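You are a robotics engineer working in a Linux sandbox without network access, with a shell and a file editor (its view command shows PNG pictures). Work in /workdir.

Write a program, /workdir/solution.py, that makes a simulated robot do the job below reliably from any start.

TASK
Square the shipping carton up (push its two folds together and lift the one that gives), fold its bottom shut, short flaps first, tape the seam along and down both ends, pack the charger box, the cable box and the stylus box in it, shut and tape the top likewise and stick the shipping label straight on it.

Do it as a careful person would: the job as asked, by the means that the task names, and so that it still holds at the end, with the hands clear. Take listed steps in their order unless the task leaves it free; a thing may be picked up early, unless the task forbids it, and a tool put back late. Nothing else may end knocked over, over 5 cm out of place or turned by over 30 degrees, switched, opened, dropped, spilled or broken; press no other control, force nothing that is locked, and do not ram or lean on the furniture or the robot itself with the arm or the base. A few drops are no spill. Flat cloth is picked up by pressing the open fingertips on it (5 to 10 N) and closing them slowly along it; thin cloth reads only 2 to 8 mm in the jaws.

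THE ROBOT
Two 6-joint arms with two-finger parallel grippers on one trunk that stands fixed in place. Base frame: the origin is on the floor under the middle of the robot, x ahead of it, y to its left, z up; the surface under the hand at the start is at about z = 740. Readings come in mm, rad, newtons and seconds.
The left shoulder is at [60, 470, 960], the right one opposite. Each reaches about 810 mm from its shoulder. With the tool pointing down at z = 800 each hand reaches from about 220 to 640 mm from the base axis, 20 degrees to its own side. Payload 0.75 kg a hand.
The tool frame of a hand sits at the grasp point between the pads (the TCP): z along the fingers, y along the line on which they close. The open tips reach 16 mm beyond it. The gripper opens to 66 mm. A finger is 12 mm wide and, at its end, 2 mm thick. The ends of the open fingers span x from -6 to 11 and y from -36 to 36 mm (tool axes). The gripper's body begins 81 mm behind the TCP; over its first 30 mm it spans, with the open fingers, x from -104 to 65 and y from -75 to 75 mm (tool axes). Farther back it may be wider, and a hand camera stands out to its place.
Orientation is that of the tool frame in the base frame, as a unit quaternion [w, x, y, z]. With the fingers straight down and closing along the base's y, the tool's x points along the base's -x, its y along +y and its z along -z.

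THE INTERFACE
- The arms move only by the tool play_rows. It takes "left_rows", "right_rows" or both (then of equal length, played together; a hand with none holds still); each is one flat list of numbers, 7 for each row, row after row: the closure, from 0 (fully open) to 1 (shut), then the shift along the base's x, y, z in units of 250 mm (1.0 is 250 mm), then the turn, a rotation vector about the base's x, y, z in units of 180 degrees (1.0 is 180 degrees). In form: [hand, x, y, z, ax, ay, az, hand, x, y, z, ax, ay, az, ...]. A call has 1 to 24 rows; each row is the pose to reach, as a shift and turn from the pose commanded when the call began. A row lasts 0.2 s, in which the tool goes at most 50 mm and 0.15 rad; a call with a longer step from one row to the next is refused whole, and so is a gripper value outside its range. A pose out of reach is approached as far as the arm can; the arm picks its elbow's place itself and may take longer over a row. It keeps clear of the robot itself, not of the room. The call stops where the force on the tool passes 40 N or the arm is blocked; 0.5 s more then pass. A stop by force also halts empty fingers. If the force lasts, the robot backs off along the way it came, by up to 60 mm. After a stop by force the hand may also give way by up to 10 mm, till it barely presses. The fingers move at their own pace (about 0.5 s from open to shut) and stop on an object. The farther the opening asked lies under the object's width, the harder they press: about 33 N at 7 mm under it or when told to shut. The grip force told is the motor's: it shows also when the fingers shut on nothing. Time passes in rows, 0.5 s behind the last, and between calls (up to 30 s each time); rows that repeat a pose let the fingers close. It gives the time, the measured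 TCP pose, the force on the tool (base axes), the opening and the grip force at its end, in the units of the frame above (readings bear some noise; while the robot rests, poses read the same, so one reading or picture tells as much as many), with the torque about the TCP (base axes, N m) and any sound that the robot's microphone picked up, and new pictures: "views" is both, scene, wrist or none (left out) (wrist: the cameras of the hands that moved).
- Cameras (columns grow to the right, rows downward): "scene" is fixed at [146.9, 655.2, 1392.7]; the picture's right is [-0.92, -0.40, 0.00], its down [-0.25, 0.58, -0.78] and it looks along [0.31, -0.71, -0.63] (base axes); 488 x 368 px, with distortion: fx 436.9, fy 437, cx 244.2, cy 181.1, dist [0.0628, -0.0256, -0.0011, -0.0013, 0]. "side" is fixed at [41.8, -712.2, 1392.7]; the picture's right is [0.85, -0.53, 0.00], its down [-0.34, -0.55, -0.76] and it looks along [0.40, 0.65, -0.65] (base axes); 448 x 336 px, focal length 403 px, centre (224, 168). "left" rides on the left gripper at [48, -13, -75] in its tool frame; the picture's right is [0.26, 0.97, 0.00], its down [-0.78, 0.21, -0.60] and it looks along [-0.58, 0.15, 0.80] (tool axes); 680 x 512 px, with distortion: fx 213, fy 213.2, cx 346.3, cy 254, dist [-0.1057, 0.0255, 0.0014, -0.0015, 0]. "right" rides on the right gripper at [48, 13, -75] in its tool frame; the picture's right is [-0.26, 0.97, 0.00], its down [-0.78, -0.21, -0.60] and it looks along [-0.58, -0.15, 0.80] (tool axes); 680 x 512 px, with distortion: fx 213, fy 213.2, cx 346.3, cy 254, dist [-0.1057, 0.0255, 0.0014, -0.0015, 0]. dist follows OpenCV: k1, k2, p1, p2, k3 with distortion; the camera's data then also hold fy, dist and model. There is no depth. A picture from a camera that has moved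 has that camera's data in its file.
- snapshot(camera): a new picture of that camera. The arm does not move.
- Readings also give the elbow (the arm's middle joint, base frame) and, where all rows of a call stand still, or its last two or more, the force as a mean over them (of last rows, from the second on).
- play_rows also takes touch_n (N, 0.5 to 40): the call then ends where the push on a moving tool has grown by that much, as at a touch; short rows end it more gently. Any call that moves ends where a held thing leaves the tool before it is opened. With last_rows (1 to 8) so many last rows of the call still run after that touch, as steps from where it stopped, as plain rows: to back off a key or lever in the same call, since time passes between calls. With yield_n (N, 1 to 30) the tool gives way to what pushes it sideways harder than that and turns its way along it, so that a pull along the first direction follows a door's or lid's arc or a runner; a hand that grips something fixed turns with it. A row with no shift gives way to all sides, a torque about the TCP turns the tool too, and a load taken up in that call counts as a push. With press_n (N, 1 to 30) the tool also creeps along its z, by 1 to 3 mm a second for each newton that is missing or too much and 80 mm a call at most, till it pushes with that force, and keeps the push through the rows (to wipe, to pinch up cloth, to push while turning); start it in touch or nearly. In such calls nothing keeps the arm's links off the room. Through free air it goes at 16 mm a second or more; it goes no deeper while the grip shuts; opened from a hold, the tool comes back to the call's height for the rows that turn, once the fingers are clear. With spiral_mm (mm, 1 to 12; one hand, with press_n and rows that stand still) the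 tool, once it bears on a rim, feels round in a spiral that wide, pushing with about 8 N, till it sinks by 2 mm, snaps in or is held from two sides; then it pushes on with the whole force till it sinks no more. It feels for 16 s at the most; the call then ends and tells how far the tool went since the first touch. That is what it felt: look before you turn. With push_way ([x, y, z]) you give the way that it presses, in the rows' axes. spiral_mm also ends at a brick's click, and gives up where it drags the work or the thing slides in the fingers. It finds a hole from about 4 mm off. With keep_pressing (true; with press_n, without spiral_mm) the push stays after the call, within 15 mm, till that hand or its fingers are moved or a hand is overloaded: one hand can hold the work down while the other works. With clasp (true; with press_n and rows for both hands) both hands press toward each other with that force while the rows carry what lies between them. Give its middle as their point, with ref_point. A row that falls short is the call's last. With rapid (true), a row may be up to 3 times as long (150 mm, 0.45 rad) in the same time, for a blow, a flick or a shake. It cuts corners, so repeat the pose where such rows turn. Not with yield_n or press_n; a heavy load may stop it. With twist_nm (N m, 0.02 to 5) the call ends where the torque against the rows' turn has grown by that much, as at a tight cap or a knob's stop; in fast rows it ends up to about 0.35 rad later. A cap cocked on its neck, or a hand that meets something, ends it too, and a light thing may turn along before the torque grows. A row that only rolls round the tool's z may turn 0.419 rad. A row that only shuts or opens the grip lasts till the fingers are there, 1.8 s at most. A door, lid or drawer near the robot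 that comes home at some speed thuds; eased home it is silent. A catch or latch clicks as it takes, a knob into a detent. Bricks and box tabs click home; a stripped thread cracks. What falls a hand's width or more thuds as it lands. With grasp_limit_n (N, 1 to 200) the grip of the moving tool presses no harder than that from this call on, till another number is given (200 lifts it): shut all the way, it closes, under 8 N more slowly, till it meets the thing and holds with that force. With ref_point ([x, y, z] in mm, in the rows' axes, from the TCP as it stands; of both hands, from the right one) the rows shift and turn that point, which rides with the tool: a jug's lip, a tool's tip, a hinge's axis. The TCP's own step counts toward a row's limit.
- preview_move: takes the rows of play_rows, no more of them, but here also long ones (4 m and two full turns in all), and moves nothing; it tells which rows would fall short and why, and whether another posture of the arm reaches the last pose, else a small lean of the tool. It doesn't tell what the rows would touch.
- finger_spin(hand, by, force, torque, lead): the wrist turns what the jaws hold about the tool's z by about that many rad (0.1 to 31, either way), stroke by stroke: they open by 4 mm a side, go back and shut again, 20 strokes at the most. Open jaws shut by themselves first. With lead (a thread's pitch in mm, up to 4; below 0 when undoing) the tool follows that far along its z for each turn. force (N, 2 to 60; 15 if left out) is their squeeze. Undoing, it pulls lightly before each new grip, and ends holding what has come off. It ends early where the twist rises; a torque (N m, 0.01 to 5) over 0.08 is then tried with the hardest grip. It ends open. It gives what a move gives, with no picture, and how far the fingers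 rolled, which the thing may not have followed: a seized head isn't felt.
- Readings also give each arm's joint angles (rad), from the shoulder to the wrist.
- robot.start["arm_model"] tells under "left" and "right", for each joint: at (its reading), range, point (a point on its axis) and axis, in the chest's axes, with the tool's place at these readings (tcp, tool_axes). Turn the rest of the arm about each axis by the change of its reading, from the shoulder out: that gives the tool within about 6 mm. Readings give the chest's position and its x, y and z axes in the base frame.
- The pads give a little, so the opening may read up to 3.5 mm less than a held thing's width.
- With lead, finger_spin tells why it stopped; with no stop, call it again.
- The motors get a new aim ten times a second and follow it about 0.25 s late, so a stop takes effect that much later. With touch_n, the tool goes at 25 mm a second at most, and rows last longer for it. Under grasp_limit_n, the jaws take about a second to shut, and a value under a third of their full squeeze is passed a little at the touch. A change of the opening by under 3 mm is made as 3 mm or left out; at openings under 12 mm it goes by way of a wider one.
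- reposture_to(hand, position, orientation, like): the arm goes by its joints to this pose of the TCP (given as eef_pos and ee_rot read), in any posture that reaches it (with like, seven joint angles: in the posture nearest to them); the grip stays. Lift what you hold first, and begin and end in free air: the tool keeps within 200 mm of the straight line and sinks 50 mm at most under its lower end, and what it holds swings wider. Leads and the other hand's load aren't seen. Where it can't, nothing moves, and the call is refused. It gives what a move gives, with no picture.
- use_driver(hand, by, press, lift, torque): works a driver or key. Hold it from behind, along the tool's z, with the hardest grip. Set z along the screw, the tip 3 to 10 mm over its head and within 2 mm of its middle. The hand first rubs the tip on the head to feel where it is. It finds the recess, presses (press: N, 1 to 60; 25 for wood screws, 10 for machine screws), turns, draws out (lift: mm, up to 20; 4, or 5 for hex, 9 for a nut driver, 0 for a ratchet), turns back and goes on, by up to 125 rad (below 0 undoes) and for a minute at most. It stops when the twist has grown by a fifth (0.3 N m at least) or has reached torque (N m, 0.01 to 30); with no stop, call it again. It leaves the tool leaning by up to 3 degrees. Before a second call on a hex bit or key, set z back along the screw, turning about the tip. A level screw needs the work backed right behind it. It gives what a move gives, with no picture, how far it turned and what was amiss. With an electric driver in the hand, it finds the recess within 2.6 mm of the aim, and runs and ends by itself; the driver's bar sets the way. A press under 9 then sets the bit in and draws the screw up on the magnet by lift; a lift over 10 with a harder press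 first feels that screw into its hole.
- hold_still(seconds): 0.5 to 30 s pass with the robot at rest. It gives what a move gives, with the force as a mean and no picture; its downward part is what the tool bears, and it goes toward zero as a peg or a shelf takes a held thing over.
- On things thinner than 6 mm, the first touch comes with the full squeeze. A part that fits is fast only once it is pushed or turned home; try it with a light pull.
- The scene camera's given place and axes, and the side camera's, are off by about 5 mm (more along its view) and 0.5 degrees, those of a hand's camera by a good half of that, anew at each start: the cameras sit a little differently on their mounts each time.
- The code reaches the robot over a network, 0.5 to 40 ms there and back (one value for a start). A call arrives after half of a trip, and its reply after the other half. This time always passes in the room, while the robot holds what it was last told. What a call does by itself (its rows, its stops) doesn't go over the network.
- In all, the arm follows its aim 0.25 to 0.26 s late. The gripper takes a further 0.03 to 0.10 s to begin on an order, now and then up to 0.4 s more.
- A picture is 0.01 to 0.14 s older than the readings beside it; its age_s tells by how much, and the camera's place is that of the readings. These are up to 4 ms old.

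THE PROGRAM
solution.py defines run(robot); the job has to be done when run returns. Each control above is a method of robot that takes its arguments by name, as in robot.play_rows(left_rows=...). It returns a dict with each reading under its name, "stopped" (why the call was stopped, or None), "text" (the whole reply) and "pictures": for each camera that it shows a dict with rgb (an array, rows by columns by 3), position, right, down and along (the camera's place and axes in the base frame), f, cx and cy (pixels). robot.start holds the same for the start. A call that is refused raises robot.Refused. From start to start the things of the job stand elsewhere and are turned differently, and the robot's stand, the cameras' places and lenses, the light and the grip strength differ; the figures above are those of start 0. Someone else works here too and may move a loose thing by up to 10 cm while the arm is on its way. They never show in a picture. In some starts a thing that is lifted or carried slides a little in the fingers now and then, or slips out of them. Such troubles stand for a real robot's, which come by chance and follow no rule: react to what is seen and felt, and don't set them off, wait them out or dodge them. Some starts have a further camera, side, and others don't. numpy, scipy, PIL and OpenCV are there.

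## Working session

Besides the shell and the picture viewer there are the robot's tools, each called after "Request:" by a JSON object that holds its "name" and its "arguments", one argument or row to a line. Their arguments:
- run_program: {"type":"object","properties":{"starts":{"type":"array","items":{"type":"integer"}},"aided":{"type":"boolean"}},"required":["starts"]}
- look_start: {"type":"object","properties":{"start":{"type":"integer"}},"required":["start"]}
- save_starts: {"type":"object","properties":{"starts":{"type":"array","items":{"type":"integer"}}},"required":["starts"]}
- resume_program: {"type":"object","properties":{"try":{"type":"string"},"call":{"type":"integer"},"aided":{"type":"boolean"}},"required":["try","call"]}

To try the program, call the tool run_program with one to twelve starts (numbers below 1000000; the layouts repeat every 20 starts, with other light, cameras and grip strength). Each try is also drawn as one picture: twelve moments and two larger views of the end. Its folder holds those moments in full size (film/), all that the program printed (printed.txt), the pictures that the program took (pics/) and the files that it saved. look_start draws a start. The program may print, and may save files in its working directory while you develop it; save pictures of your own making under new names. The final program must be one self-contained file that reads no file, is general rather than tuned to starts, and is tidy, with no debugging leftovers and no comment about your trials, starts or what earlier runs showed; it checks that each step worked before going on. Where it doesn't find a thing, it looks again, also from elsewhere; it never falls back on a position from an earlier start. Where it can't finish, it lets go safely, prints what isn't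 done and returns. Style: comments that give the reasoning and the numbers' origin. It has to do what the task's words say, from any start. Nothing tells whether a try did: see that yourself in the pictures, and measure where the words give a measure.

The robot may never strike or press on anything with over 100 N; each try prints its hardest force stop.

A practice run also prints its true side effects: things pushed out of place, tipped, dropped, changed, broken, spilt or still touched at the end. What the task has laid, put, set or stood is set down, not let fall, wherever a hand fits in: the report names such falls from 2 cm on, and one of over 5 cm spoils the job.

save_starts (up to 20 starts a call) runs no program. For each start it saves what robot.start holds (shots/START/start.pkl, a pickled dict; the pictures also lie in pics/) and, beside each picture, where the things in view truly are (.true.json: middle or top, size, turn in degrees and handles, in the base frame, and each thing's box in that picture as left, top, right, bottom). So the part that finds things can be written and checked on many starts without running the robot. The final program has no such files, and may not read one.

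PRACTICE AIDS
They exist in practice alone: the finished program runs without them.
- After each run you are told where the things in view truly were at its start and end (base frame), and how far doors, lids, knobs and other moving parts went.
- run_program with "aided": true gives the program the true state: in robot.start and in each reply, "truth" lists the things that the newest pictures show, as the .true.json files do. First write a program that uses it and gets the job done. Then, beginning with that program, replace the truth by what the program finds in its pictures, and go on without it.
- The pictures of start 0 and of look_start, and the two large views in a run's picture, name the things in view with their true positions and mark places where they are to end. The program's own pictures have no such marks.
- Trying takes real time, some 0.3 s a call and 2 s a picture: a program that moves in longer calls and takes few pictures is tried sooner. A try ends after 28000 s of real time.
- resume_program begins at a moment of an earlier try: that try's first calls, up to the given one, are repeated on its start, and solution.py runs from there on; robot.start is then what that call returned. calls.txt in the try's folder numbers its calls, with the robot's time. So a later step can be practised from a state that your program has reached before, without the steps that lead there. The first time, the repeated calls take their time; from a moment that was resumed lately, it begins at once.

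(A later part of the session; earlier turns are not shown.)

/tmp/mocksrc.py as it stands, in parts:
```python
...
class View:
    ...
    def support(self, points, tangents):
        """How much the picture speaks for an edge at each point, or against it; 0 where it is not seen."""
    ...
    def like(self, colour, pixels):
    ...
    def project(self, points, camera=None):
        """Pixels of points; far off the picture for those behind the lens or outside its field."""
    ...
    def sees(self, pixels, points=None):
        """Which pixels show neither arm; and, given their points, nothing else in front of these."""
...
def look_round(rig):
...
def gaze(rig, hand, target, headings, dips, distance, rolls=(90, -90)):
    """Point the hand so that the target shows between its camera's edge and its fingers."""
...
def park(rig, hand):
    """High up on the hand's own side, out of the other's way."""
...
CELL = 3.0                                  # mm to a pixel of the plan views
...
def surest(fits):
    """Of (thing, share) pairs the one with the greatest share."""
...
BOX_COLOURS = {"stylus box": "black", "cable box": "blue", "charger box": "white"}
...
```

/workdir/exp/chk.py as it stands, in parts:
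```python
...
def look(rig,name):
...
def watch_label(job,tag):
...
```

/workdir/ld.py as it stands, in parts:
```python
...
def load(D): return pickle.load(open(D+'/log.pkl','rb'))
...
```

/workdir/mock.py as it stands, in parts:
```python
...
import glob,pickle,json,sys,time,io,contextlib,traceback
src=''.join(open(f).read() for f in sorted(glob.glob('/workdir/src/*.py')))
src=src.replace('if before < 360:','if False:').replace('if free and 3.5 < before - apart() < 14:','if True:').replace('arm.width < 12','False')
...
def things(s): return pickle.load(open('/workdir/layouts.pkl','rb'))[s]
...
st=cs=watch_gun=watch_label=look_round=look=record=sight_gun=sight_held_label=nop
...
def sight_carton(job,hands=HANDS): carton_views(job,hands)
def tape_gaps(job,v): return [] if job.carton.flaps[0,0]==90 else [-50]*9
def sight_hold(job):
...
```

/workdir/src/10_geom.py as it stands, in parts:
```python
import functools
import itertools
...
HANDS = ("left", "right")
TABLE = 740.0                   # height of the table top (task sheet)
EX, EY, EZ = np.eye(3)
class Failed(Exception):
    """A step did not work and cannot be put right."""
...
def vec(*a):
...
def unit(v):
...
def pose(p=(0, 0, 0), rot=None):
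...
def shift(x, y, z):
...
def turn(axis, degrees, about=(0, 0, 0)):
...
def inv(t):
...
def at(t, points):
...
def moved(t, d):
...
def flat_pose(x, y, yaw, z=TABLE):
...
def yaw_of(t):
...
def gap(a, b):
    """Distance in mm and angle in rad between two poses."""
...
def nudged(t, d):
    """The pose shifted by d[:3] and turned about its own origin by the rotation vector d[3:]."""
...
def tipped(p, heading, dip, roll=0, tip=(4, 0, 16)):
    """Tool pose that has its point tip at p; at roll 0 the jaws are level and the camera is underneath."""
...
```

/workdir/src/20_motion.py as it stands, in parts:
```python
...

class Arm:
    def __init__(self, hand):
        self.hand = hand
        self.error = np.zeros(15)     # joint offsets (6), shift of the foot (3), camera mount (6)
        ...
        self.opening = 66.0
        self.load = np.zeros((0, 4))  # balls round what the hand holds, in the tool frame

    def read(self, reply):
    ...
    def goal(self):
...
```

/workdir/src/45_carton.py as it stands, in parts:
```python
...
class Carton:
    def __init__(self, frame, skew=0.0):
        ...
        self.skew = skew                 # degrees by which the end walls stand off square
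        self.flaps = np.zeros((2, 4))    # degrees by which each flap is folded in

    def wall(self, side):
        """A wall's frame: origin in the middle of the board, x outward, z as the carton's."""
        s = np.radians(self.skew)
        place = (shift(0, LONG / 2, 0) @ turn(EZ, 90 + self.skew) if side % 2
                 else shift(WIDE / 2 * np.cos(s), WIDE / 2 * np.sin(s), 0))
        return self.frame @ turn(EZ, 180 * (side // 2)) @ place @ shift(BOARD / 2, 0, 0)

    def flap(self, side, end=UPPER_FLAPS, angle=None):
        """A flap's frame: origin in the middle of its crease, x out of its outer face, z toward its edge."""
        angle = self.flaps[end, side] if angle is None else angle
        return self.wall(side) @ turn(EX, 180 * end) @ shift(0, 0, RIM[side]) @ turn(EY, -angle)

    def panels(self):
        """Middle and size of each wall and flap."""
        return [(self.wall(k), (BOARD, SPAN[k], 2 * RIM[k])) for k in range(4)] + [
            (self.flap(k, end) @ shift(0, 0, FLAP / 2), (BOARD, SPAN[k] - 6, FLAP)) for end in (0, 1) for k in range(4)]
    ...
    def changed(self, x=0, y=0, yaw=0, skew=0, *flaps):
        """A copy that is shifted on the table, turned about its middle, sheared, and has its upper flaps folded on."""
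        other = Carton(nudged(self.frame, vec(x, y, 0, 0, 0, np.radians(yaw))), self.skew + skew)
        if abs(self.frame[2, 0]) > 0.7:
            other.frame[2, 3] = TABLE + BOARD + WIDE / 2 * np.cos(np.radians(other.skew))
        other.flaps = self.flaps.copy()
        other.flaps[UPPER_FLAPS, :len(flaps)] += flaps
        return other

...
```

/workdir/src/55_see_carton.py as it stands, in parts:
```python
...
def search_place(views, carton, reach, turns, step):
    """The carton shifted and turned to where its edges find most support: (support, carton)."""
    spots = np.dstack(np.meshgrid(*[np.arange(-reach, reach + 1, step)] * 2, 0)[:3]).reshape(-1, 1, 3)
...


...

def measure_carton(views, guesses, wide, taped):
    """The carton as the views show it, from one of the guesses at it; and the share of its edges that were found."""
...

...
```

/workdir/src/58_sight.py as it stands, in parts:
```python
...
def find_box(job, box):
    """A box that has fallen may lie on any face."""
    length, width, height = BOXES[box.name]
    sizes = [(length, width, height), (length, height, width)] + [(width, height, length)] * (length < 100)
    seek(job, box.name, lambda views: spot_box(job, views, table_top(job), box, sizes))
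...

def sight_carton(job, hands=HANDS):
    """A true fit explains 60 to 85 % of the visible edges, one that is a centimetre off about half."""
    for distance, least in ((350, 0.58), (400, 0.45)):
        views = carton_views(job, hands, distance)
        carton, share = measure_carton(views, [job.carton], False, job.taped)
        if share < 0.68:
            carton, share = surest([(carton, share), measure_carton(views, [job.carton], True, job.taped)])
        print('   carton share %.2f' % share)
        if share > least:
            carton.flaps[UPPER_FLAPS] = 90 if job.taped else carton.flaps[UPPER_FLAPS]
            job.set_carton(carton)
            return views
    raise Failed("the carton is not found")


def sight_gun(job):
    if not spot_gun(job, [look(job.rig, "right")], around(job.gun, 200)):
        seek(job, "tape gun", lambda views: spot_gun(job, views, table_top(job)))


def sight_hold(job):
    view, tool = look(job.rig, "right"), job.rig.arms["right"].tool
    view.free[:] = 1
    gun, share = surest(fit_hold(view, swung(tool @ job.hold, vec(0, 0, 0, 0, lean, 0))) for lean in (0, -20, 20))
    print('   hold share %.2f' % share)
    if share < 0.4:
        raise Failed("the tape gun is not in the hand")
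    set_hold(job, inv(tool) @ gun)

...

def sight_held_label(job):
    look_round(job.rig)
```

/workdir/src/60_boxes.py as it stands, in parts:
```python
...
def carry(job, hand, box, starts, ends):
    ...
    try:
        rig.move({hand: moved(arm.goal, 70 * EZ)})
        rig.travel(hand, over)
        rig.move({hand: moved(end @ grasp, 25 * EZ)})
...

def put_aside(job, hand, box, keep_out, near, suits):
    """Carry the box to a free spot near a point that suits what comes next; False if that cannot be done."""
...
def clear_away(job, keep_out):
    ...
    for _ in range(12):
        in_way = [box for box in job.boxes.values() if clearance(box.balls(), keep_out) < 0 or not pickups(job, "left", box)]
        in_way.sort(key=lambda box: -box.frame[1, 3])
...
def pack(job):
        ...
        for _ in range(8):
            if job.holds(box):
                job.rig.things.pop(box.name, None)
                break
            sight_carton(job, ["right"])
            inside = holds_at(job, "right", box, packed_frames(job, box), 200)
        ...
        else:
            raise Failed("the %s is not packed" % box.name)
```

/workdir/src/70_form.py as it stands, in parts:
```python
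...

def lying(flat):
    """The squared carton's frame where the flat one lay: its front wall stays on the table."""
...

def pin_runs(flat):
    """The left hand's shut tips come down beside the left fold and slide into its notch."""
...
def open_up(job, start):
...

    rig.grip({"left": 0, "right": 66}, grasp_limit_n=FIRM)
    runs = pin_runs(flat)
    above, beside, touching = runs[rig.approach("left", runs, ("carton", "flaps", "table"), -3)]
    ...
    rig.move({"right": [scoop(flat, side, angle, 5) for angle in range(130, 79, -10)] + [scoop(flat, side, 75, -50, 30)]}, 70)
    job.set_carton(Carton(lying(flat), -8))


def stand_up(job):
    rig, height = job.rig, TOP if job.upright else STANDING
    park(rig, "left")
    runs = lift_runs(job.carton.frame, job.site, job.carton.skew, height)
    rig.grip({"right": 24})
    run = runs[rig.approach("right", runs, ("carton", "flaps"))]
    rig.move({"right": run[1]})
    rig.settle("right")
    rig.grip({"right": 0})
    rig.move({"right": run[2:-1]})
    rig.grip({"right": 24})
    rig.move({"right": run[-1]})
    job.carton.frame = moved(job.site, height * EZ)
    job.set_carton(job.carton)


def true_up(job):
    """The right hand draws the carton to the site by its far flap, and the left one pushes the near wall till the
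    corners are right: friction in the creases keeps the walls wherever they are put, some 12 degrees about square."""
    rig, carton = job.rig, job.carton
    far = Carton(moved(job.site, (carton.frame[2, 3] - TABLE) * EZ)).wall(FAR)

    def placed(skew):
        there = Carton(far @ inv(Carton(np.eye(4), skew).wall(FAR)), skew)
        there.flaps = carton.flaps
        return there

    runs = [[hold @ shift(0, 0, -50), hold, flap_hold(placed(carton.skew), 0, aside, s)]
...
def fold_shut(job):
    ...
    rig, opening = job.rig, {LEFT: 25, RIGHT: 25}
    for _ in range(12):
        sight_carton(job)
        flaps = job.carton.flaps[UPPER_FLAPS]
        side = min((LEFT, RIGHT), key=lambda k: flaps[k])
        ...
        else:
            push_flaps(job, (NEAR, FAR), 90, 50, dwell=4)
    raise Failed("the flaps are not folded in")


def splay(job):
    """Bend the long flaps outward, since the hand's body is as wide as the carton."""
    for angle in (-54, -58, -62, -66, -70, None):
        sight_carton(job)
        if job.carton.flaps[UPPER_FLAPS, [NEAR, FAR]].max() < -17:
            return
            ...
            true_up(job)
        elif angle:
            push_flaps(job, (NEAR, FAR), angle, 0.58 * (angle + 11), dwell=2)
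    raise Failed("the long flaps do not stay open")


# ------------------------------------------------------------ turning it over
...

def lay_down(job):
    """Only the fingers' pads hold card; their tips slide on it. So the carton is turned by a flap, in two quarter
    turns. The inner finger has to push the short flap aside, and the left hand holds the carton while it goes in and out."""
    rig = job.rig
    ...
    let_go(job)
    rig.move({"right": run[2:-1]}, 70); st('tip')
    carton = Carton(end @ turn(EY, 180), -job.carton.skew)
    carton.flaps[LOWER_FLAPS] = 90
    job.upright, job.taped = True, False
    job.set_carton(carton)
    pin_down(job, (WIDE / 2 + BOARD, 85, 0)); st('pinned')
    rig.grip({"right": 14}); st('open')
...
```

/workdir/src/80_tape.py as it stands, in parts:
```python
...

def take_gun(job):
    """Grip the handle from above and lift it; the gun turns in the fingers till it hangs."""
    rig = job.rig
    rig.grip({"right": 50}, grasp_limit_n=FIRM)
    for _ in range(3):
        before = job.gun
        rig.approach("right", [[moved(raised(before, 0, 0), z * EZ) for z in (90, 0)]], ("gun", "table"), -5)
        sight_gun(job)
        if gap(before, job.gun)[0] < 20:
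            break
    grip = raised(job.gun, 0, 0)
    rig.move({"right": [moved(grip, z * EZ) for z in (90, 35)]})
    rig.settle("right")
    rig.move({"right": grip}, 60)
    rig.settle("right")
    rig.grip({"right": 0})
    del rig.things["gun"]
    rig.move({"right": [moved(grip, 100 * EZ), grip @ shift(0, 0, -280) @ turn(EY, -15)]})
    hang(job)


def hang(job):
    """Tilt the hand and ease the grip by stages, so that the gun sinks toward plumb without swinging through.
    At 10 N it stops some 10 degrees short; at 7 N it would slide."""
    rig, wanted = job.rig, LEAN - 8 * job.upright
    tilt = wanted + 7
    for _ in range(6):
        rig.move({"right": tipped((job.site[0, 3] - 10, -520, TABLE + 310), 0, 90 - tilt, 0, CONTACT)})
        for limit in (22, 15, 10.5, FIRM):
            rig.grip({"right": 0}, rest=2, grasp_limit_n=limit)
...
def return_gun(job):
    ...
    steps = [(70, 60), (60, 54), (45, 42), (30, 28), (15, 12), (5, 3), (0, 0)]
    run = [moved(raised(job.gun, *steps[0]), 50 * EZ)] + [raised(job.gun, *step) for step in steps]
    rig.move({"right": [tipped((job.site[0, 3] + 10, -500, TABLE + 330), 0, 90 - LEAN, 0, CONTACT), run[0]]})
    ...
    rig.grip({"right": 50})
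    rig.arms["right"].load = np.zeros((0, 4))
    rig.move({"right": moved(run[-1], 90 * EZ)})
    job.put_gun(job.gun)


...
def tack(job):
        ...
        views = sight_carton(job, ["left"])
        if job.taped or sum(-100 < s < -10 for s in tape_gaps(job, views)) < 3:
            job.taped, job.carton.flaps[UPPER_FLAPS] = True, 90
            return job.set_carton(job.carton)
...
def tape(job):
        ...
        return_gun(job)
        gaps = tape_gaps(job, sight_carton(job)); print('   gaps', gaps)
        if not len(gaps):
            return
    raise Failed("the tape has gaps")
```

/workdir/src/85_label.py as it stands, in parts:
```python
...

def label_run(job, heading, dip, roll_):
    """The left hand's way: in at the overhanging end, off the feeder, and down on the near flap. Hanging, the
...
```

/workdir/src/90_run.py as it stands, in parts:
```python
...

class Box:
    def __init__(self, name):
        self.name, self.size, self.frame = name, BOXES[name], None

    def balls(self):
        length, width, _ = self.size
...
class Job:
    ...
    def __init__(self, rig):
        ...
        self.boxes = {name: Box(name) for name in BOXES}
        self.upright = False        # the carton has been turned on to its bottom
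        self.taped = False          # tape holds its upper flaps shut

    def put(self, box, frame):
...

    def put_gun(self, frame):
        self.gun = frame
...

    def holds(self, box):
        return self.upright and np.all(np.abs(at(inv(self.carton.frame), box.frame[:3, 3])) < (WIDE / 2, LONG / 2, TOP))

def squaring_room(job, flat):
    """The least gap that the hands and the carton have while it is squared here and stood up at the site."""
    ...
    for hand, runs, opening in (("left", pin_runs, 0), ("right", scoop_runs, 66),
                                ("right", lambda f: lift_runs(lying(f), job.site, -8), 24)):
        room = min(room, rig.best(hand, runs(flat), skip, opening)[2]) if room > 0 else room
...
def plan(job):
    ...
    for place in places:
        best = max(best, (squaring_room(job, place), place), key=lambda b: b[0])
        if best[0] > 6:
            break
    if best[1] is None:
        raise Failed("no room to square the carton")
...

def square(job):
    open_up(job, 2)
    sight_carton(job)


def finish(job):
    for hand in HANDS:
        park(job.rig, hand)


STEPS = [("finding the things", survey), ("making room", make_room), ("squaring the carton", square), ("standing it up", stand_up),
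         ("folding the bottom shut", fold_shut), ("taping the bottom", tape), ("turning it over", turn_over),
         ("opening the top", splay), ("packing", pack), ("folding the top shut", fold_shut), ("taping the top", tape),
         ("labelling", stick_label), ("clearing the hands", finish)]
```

```bash
cd /workdir; for d in runs/07[6-9]* runs/080*; do echo $d $(stat -c %y $d/solution.py | cut -c12-19) $(stat -c %y $d | cut -c12-19) $(wc -l < $d/calls.txt); done; du -sh runs; df -h /workdir | tail -1; cat runs/061_start13/calls.txt | tail -4; python3 - <<'E'
import sys; sys.path.insert(0,'/workdir')
from ld import *
for D in ('runs/061_start13','runs/062_start13'):
    L=load(D); r=L[-1]; print(r['t'],r['right_eef_pos'],r['right_opening'],r.get('heard'),[ (t['centre'],t['yaw'],t['tilt']) for t in r['truth'] if 'gun' in t['name']])
E
```

```text
runs/076_start13 20:03:31 20:07:49 555
runs/077_start0 20:10:59 20:21:09 419
runs/077_start9 20:10:59 20:13:00 75
runs/078_start1 20:25:42 20:28:03 87
runs/078_start10 20:25:54 20:27:54 73
runs/078_start2 20:25:53 20:27:45 64
runs/078_start3 20:25:54 20:27:44 72
runs/078_start4 20:25:41 20:27:45 74
runs/078_start5 20:25:42 20:27:31 71
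runs/078_start6 20:25:41 20:27:23 63
runs/078_start7 20:26:05 20:27:54 64
runs/078_start8 20:25:55 20:28:10 82
runs/079_start11 20:28:47 20:31:26 89
runs/079_start12 20:28:32 20:30:42 67
runs/079_start14 20:28:31 20:30:38 72
runs/079_start15 20:28:44 20:30:53 66
runs/079_start16 20:28:45 20:30:42 61
runs/079_start17 20:28:33 20:30:28 61
runs/079_start18 20:28:32 20:30:38 68
runs/079_start19 20:28:46 20:31:05 75
runs/080_start0 21:06:39 21:08:47 73
2.3G	runs
/dev/vda        252G  3.9G   78G   5% /
255 470.3 s play_rows
256 470.4 s snapshot
257 471.3 s play_rows
258 476.6 s play_rows
476.6 [401.9, -547.2, 1021.7] 0.0 snap [([332.0, -453.0, 769.0], 65.0, 0)]
479.4 [398.6, -533.7, 1033.1] 0.0 snap, thud [([281.0, -506.0, 775.0], 14.0, 10)]
```

```bash
cd /workdir
python3 - <<'E'
def sub(p,*pairs):
    s=open('/workdir/'+p).read()
    for a,b in zip(pairs[::2],pairs[1::2]):
        assert s.count(a)==1,(p,a,s.count(a)); s=s.replace(a,b)
    open('/workdir/'+p,'w').write(s)
def cut(p,a,b,new):
    s=open('/workdir/'+p).read(); i=s.index(a); j=s.index(b,i) if b else len(s); open('/workdir/'+p,'w').write(s[:i]+new+s[j:])
open('/workdir/ed.py','w').write('''def sub(p,*pairs):
    s=open('/workdir/'+p).read()
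    for a,b in zip(pairs[::2],pairs[1::2]):
        assert s.count(a)==1,(p,a,s.count(a)); s=s.replace(a,b)
    open('/workdir/'+p,'w').write(s)
def cut(p,a,b,new):
    s=open('/workdir/'+p).read(); i=s.index(a); j=s.index(b,i) if b else len(s); open('/workdir/'+p,'w').write(s[:i]+new+s[j:])
''')
sub('src/45_carton.py','''        self.flaps = np.zeros((2, 4))    # degrees by which each flap is folded in
''','''        self.flaps = np.zeros((2, 4))    # degrees by which each flap is folded in
        self.taped = False               # tape holds the upper flaps shut

    @property
    def stands(self):
        return self.frame[2, 2] > 0.7

    @property
    def turned(self):
        """It has been turned over: its shut bottom is the lower end."""
        return self.flaps[LOWER_FLAPS].min() > 80

    def moved_to(self, frame, skew=None):
        other = Carton(frame, self.skew if skew is None else skew)
        other.flaps, other.taped = self.flaps.copy(), self.taped
        return other
''','''        other = Carton(nudged(self.frame, vec(x, y, 0, 0, 0, np.radians(yaw))), self.skew + skew)
        if abs(self.frame[2, 0]) > 0.7:
''','''        other = self.moved_to(nudged(self.frame, vec(x, y, 0, 0, 0, np.radians(yaw))), self.skew + skew)
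        if not self.stands:
''','''        other.flaps = self.flaps.copy()
        other.flaps[UPPER_FLAPS, :len(flaps)] += flaps
''','''        other.flaps[UPPER_FLAPS, :len(flaps)] += np.multiply(flaps, not self.taped)
''')
cut('src/55_see_carton.py','def measure_carton(','def tape_gaps(','''def measure_carton(views, guess, wide):
    """The carton as the views show it, from a guess at it; and the share of its edges that were found."""
    reach, turns = (120, range(-44, 45, 4)) if wide else (36, range(-12, 13, 3))
    carton = search_place(views, guess, reach, turns, 6)
    for reaches in ((6, 4), (4, 3)):
        if not carton.taped:
            search_flaps(views, carton)
        carton, share = fit_carton(views, carton, reaches)
    return carton, share


''')
sub('src/55_see_carton.py','most support: (support, carton)."""','most support."""','''key=lambda b: b[0])
    return best

''','''key=lambda b: b[0])
    return best[1]

''')
cut('src/58_sight.py','def sight_carton(','def sight_gun(','''def sight_carton(job, hands=HANDS):
    """A true fit explains 60 to 85 % of the visible edges, one that is a centimetre off about half."""
    for distance, least in ((350, 0.58), (400, 0.45)):
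        views = carton_views(job, hands, distance)
        carton, share = measure_carton(views, job.carton, False)
        if share < 0.68:
            carton, share = surest([(carton, share)] + [measure_carton(views, guess, True) for guess in [job.carton] + job.doubts])
        print('   carton share %.2f' % share)
        if share > least:
            job.doubts = []
            job.set_carton(carton)
            return views
    raise Failed("the carton is not found")


def shows_inside(job, box):
    """Does the box's colour show in the carton, on a third of its narrow side at least?"""
    gaze(job.rig, "right", job.carton.frame[:3, 3], (0, 30), (80, 88), 230, (0, 180, 90, -90))
    view = look(job.rig, "right")
    x, y = np.meshgrid(np.arange(-70, 71, CELL), np.arange(-105, 106, CELL))
    points = at(job.carton.frame, np.dstack([x, y, np.full(x.shape, 30 - RIM[LEFT])]))
    pixels = view.project(points)
    area = CELL ** 2 * (view.sees(pixels) & (view.like(BOX_COLOURS[box.name], pixels) > 0.5)).sum()
    print('   inside', box.name, area)
    return area > BOXES[box.name][0] * BOXES[box.name][2] / 3


''')
sub('src/58_sight.py','''    """A box that has fallen may lie on any face."""
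    length, width, height = BOXES[box.name]
''','''    """A box that has fallen may lie on any face, and also in the carton."""
    if job.carton and job.carton.turned and shows_inside(job, box):
        return job.put_inside(box)
    length, width, height = BOXES[box.name]
''')
# ---- forming
cut('src/70_form.py','def lying(','def pin_runs(','''def lying(flat, angle=90):
    """The carton where the flat one lay, its right wall raised by this angle: its front wall stays on the table."""
    a = np.radians(angle)
    return Carton(flat @ shift(0, WIDE / 2 * (1 - np.cos(a)), BOARD + WIDE / 2 * np.sin(a)) @ turn(EY, -90), angle - 90)


''')
sub('src/70_form.py','''    rig.grip({"left": 0, "right": 66}, grasp_limit_n=FIRM)
    runs = pin_runs(flat)''','''    job.carton, job.doubts = lying(flat, start), [lying(flat, angle) for angle in (2, 15, 30, 45, 60, 80)]
    rig.grip({"left": 0, "right": 66}, grasp_limit_n=FIRM)
    runs = pin_runs(flat)''','job.set_carton(Carton(lying(flat), -8))','job.set_carton(lying(flat, 82))')
cut('src/70_form.py','def stand_up(','def true_up(','''def stand_up(job):
    rig = job.rig
    for _ in range(3):
        if job.carton.stands:
            return
        height = TOP if job.carton.turned else STANDING
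        park(rig, "left")
        runs = lift_runs(job.carton.frame, job.site, job.carton.skew, height)
        rig.grip({"right": 24})
        run = runs[rig.approach("right", runs, ("carton", "flaps"))]
        rig.move({"right": run[1]})
        rig.settle("right")
        rig.grip({"right": 0})
        job.expect(job.carton.moved_to(moved(job.site, height * EZ)))
        rig.move({"right": run[2:-1]})
        rig.grip({"right": 24})
        rig.move({"right": run[-1]})
        sight_carton(job)
    raise Failed("the carton does not stand")


''')
sub('src/70_form.py','''        there = Carton(far @ inv(Carton(np.eye(4), skew).wall(FAR)), skew)
        there.flaps = carton.flaps
        return there
''','''        return carton.moved_to(far @ inv(Carton(np.eye(4), skew).wall(FAR)), skew)
''','''    for _ in range(12):
        sight_carton(job)
        flaps =''','''    for _ in range(12):
        flaps =''','''            push_flaps(job, (NEAR, FAR), 90, 50, dwell=4)
''','''            push_flaps(job, (NEAR, FAR), 90, 50, dwell=4)
        sight_carton(job)
''','''(-54, -58, -62, -66, -70, None):
        sight_carton(job)
''','''(-54, -58, -62, -66, -70, -70):
''','''        elif angle:
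            push_flaps(job, (NEAR, FAR), angle, 0.58 * (angle + 11), dwell=2)
''','''        else:
            push_flaps(job, (NEAR, FAR), angle, 0.58 * (angle + 11), dwell=2)
        sight_carton(job)
''','''    rig.move({"right": run[2:-1]}, 70); st('tip')
    carton = Carton(end @ turn(EY, 180), -job.carton.skew)
    carton.flaps[LOWER_FLAPS] = 90
    job.upright, job.taped = True, False
    job.set_carton(carton)
''','''    carton = Carton(end @ turn(EY, 180), -job.carton.skew)
    carton.flaps[LOWER_FLAPS] = 90
    job.expect(carton)
    rig.move({"right": run[2:-1]}, 70); st('tip')
''','''    lay_down(job)
    sight_carton(job)
    stand_up(job)''','''    for _ in range(3):
        if job.carton.turned:
            return stand_up(job)
        lay_down(job)
        sight_carton(job)
    raise Failed("the carton does not tip over")''')
# ---- boxes
cut('src/60_boxes.py','''    try:
        rig.move({hand: moved(arm.goal, 70 * EZ)})''','def put_aside(','''    taken = arm.goal
    try:
        rig.move({hand: moved(taken, 70 * EZ)})
        rig.travel(hand, over)
        rig.move({hand: moved(end @ grasp, 25 * EZ)})
        rig.settle(hand)
    except Failed:
        if arm.width > 12:
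            rig.travel(hand, above)
            end, over = taken @ inv(grasp), above
    if arm.width < 12:
        job.put(box, box.frame)
        return lost(job, hand, box)
    rig.line({hand: end @ grasp}, 50)
    rig.grip({hand: box.size[1] + 7}, grasp_limit_n=FIRM)
    arm.load = NO_LOAD
    job.put(box, flat_pose(*end[:2, 3], yaw_of(end), end[2, 3]))
    rig.move({hand: arm.true(over)})
    if job.carton and np.all(np.abs(at(inv(job.carton.frame), end[:3, 3])) < (WIDE / 2, LONG / 2, TOP)):
        find_box(job, box)
    return True


def lost(job, hand, box):
    arm = job.rig.arms[hand]
    arm.load = NO_LOAD
    job.rig.grip({hand: 66}, grasp_limit_n=FIRM)
    job.rig.move({hand: moved(arm.goal, max(TABLE + 85 - arm.goal[2, 3], 0) * EZ)})
    find_box(job, box)
    return True


''')
sub('src/60_boxes.py','''            if job.holds(box):
                job.rig.things.pop(box.name, None)
                break
''','''            if box.packed:
                break
''','''            raise Failed("the %s is not packed" % box.name)''','''            raise Failed("the %s is not packed" % box.name)
    sight_carton(job)''',"for box in job.boxes.values() if clearance","for box in job.boxes.values() if clearance")
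sub('src/20_motion.py','self.load = np.zeros((0, 4))  # balls','self.load = NO_LOAD           # balls','''

class Arm:''','''NO_LOAD = np.zeros((0, 4))


class Arm:''')
# ---- tape
cut('src/80_tape.py','def take_gun(','def hang(','''def take_gun(job):
    """Grip the handle from above and lift it; the gun turns in the fingers till it hangs."""
    rig = job.rig
    rig.grip({"right": 50}, grasp_limit_n=FIRM)
    for _ in range(4):
        planned = job.gun
        rig.approach("right", [[moved(raised(planned, 0, 0), z * EZ) for z in (90, 0)]], ("gun", "table"), -5)
        sight_gun(job)
        if gap(planned, job.gun)[0] < 20:
            # The second look comes at the last moment, with the fingertips just over the handle.
            planned = job.gun
            rig.move({"right": moved(raised(planned, 0, 0), 28 * EZ)})
            rig.settle("right")
            sight_gun(job)
            if gap(planned, job.gun)[0] < 8:
                break
    else:
        raise Failed("the tape gun does not lie still")
    job.gun_place = job.gun if job.gun_place is None else job.gun_place
    grip = raised(job.gun, 0, 0)
    rig.move({"right": grip}, 60)
    rig.settle("right")
    rig.grip({"right": 0})
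    rig.move({"right": [moved(grip, 100 * EZ), grip @ shift(0, 0, -280) @ turn(EY, -15)]})
    del rig.things["gun"]
    hang(job)


''')
sub('src/80_tape.py','[moved(raised(job.gun, *steps[0]), 50 * EZ)] + [raised(job.gun, *step) for step in steps]','[moved(raised(job.gun_place, *steps[0]), 50 * EZ)] + [raised(job.gun_place, *step) for step in steps]',
'''    rig.arms["right"].load = np.zeros((0, 4))
    rig.move({"right": moved(run[-1], 90 * EZ)})
    job.put_gun(job.gun)
''','''    rig.arms["right"].load = NO_LOAD
    job.put_gun(job.gun_place)
    rig.move({"right": moved(run[-1], 90 * EZ)})
    sight_gun(job)
''','if job.taped or sum','if job.carton.taped or sum','job.taped, job.carton.flaps','job.carton.taped, job.carton.flaps','8 * job.upright','8 * job.carton.turned',
'''        gaps = tape_gaps(job, sight_carton(job)); print('   gaps', gaps)
        if not len(gaps):
''','''        gaps = tape_gaps(job, sight_carton(job)); print('   gaps', gaps)
        if not len(gaps) and np.all(np.array(gap(job.gun, job.gun_place)) < (30, 0.3)):
''')
# ---- job
cut('src/90_run.py','class Box:','    def balls(','''class Box:
    def __init__(self, name):
        self.name, self.size, self.frame, self.packed = name, BOXES[name], None, False

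''')
sub('src/90_run.py','''        self.upright = False        # the carton has been turned on to its bottom
        self.taped = False          # tape holds its upper flaps shut
''','''        self.carton = None          # till the flat carton is opened
        self.doubts = []            # how else the carton may stand, till it is seen again
        self.gun_place = None       # where the tape gun was first taken from
''','''    def put_gun(''','''    def put_inside(self, box):
        box.packed = True
        self.rig.things.pop(box.name, None)

    def put_gun(''','lift_runs(lying(f), job.site, -8)','lift_runs(lying(f).frame, job.site, -8)')
cut('src/90_run.py','    def holds(','def squaring_room(','''    def expect(self, carton):
        self.doubts.append(self.carton)
        self.set_carton(carton)


''')
cut('src/90_run.py','def square(',None,'''def square(job):
    """The carton's walls spring back, so they have to rest at 70 degrees at least."""
    for _ in range(4):
        angle = 90 + job.carton.skew if job.carton else 0
        if angle > 70:
            return
        if job.carton:
            flat = job.carton.frame @ inv(lying(np.eye(4), angle).frame)
            job.flat = flat_pose(*flat[:2, 3], yaw_of(flat))
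        if angle < 12:
            job.carton = None
            job.lay_flat(job.flat)
            make_room(job)
        open_up(job, angle if job.carton else 2)
        sight_carton(job)
    raise Failed("the carton does not stay open")


def back_off(job):
    """After a mishap the gun goes back to its place, and the hands let go and draw back the way they point."""
    rig = job.rig
    for hand, arm in reversed(rig.arms.items()):
        with contextlib.suppress(Failed, rig.robot.Refused):
            if "gun" not in rig.things and job.gun_place is not None and hand == "right" and arm.width > 12:
                rig.line({hand: moved(arm.goal, vec(0, -40, max(TABLE + 420 - arm.goal[2, 3], 0)))})
                return_gun(job)
        with contextlib.suppress(Failed, rig.robot.Refused):
            arm.load = NO_LOAD
            rig.grip({hand: min(arm.width + 14, 66)}, grasp_limit_n=FIRM)
            if arm.goal[2, 3] < TABLE + 280:
                rig.line({hand: arm.goal @ shift(0, 0, -55)})
                rig.line({hand: moved(arm.goal, 50 * EZ)})
    for doubt in job.doubts:
        rig.things["carton"] += doubt.blocks()
    for hand in HANDS:
        with contextlib.suppress(Failed, rig.robot.Refused):
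            park(rig, hand)


def finish(job):
    for hand in HANDS:
        park(job.rig, hand)


STEPS = [("finding the things", survey), ("squaring the carton", square), ("standing it up", stand_up),
         ("folding the bottom shut", fold_shut), ("taping the bottom", tape), ("turning it over", turn_over),
         ("opening the top", splay), ("packing", pack), ("folding the top shut", fold_shut), ("taping the top", tape),
         ("labelling", stick_label), ("clearing the hands", finish)]


def work_at(job, name, step):
    """Each step goes on from what the cameras show, so after a mishap it is simply begun again."""
    for attempt in range(4):
        try:
            if attempt and job.carton:
                sight_carton(job)
            step(job)
            return True
        except (Failed, job.rig.robot.Refused) as trouble:
            print("Trouble with %s: %s." % (name, trouble))
            back_off(job)
    return False


def run(robot):
    job = Job(Rig(robot))
    for k, step in enumerate(STEPS):
        if not work_at(job, *step):
            print("Not done: " + ", ".join(name for name, _ in STEPS[k:-1]) + ".")
            return
    print("The carton is packed, taped and labelled.")
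''')
sub('src/10_geom.py','import functools','import contextlib\nimport functools')
# ---- label
cut('src/85_label.py','def label_run(',None,'''LABEL_PLACE = -34           # on the near flap, as the leaflet shows it, and 5 mm inside the carton's edge


def label_runs(job, heading, dip, roll_):
    """The left hand's ways: in at the overhanging end and off the feeder; and down on the near flap. Hanging, the
    label's far end is 75 mm ahead of the fingers and 60 mm below; lying, it is 99 mm ahead."""
    hand = tipped((0, 0, 0), heading, dip, roll_, (2, 0, 14))
    back = unit(hand[:3, 2] * (1, 1, 0))
    taking = [job.label @ pose(p) @ hand for p in (PINCH * EX - 35 * back, PINCH * EX, (PINCH - 25, 0, 35), (PINCH - 25, 0, 130))]
    laying = [job.carton.frame @ shift(LABEL_PLACE, y, TOP + z) @ turn(EZ, -90) @ turn(EY, steeper + 20 - dip) @ hand
              for y, z, steeper in ((20, 100, 0), (20, 75, 0), (22, 55, 0), (30, 40, 0), (38, 25, 2), (42, 14, 6))]
    return taking, laying + [moved(laying[-1], job.carton.frame[:3, :3] @ d) for d in ((0, 58, 0), (0, 78, 56))]


def label_way(job):
    """The pinch (heading, dip, roll) that suits both ends, and the joint angles at which each of them begins.
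    The flatter the fingers, the less they bend the label; near the robot's platform they have to be steep."""
    best = (-np.inf, None)
    for way in itertools.product((0, -15, 15, -30), (20, 30, 42, 54), (90, -90)):
        rated = [job.rig.rate("left", run, ("label", "carton", "flaps"), enough=6) for run in label_runs(job, *way)]
        if min(room for _, _, room in rated) > 0:
            (merit, take, _), (merit_, lay, _) = rated
            best = max(best, (merit + merit_ - 0.5 * way[1] - 0.1 * abs(way[0]) - np.abs(take - lay).sum(), (way, take, lay)),
                       key=lambda b: b[0])
    if best[1] is None:
        raise Failed("the left hand does not get at the label")
    return best[1]


def stick_label(job):
    """Pinch the overhanging end, draw the label off, and lay it along the near flap, the drooping end first."""
    rig, left = job.rig, job.rig.arms["left"]
    park(rig, "right")
    sight_label(job)
    rig.grip({"left": 20}, grasp_limit_n=FIRM)
    way, take, lay = label_way(job); print('   label way', way)
    rig.travel("left", take)
    rig.settle("left")
    sight_label(job, False)
    taking, laying = label_runs(job, *way)
    rig.move({"left": taking[:2]}, 40)
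    rig.settle("left")
    rig.grip({"left": 0})
    rig.move({"left": taking[2:]}, 60)
    del rig.things["label"]
    left.load = np.c_[at(inv(taking[1]) @ job.label, [(PINCH + 45, 0, -30)]), 55]
    rig.travel("left", lay)
    left.load = NO_LOAD
    sight_held_label(job)
    rig.move({"left": laying[1]}, 40)
    rig.settle("left")
    for k in range(2, 6):
        rig.move({"left": laying[k]}, 40); watch_label(job, k)
    # The glue holds on to the lower finger, so the right hand pins the label while that is drawn out.
    presses = [[job.carton.frame @ tipped((LABEL_PLACE, y, TOP + z), 90, dip, roll_) for y in (-35, -45, -15, 15, 45) for z in (30, 0, 30)]
               for dip in (60, 70) for roll_ in (0, 180)]
    rig.grip({"right": 44})
    press = presses[rig.approach("right", [press[:3] for press in presses], ("carton", "flaps"))]
    press = [moved(tool, -8 * EZ * (k % 3 == 1)) for k, tool in enumerate(press)]
    rig.move({"right": press[1]}, 50); watch_label(job, 'pinned')
    rig.grip({"left": 8})
    rig.move({"left": laying[6:]}, 30); watch_label(job, 'off')
    park(rig, "left")
    rig.move({"right": press[2:]}, 60); watch_label(job, 'pressed')
    sight_carton(job)
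''')
sub('src/58_sight.py','''def sight_held_label(job):
    look_round(job.rig)''','''def sight_held_label(job):
    gaze(job.rig, "right", at(job.carton.frame, (LABEL_PLACE, -20, TOP + 70)), (90,), (60, 70), 170, (0, 180))
    look_round(job.rig)''')
E
grep -n "job.upright\|job.taped" src/*.py exp/chk.py exp/go.py mock.py | cut -c1-140
```

```text
src/70_form.py:207:        cs(carton,'pushed',job.upright)
src/70_form.py:228:    rig.move({"right": run[1:]}, 80); cs(carton,'down',job.upright)
src/70_form.py:229:    rig.grip({"right": opening}); cs(carton,'pinched',job.upright)
exp/chk.py:26:        c=job.carton; t=true_carton(c,job.upright,4); return '%s y%.0f err %s skew %.0f (%.0f) %s (%s)'%(c.frame[:3,3].round()
exp/chk.py:43:    if job.rig.robot.truth: ts(job.carton,str(tuple(x if isinstance(x,str) else int(x) for x in tag)),job.upright)
mock.py:31:    l=LEAN-8*job.upright+DL; set_hold(job,inv(raised(np.eye(4),90,l))@turn(EY,90,(150,0,-29)))
```

```bash
cd /workdir && ls && wc -l src/*.py exp/*.py mock.py && grep -n "upright" src/*.py exp/*.py mock.py
```

```text
cal1.pkl
cal1.py
cal2.py
dev.py
ed.py
exp
go
lay.py
layouts.pkl
ld.py
mk.sh
mk20
mock.py
mont.py
o
oo
pics
pv
runs
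shots
solution.py
src
st14.pkl
start0
tr.py
v
   170 src/10_geom.py
   326 src/20_motion.py
   212 src/30_view.py
   133 src/40_calibrate.py
    77 src/45_carton.py
   197 src/50_see.py
    72 src/55_see_carton.py
    28 src/56_see_held.py
   137 src/58_sight.py
   146 src/60_boxes.py
   341 src/70_form.py
   215 src/80_tape.py
    74 src/85_label.py
   176 src/90_run.py
    71 exp/aid.py
    78 exp/base.py
    42 exp/base2.py
    48 exp/chk.py
    17 exp/e1.py
    15 exp/e10.py
    19 exp/e11.py
    10 exp/e12.py
    13 exp/e13.py
    26 exp/e14.py
    14 exp/e15.py
    31 exp/e16.py
    39 exp/e17.py
    31 exp/e18.py
    17 exp/e19.py
    20 exp/e2.py
    19 exp/e20.py
    24 exp/e21.py
     8 exp/e22.py
    16 exp/e23.py
    14 exp/e24.py
    10 exp/e25.py
    11 exp/e26.py
    16 exp/e27.py
    13 exp/e28.py
    15 exp/e29.py
    26 exp/e3.py
    22 exp/e30.py
    19 exp/e4.py
     9 exp/e5.py
    20 exp/e6.py
     9 exp/e7.py
    16 exp/e8.py
    17 exp/e9.py
    16 exp/go.py
    86 exp/h.py
    26 exp/kin.py
     9 exp/t_carton.py
    18 exp/t_survey.py
    14 exp/x1.py
    18 exp/x2.py
    12 exp/x3.py
    56 mock.py
  3334 total
src/70_form.py:207:        cs(carton,'pushed',job.upright)
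src/70_form.py:228:    rig.move({"right": run[1:]}, 80); cs(carton,'down',job.upright)
src/70_form.py:229:    rig.grip({"right": opening}); cs(carton,'pinched',job.upright)
src/80_tape.py:11:# upright and the fingers leaning 40 to 60 degrees from it.
src/80_tape.py:97:    At tilt 0 the gun is upright; more leans its handle to the right. A twist of the hand about the handle
exp/aid.py:55:    V=carton_views(job,hands); c=cs(job.carton,'sight',job.upright,len(V)); record(job,'carton',V,hands=hands,true=dict(vars(c))); job.set_carton(c)
exp/aid.py:68:def watch_gun(job,tag): ts(job.carton,str(tuple(x if isinstance(x,str) else int(x) for x in tag)),job.upright)
exp/chk.py:26:        c=job.carton; t=true_carton(c,job.upright,4); return '%s y%.0f err %s skew %.0f (%.0f) %s (%s)'%(c.frame[:3,3].round(),yaw_of(c.frame),(offset(t.frame,c.frame)*(1,1,1,57,57,57)).round().astype(int),c.skew,t.skew,c.flaps[0].round().astype(int),t.flaps[0].round().astype(int))
exp/chk.py:43:    if job.rig.robot.truth: ts(job.carton,str(tuple(x if isinstance(x,str) else int(x) for x in tag)),job.upright)
mock.py:31:    l=LEAN-8*job.upright+DL; set_hold(job,inv(raised(np.eye(4),90,l))@turn(EY,90,(150,0,-29)))
```

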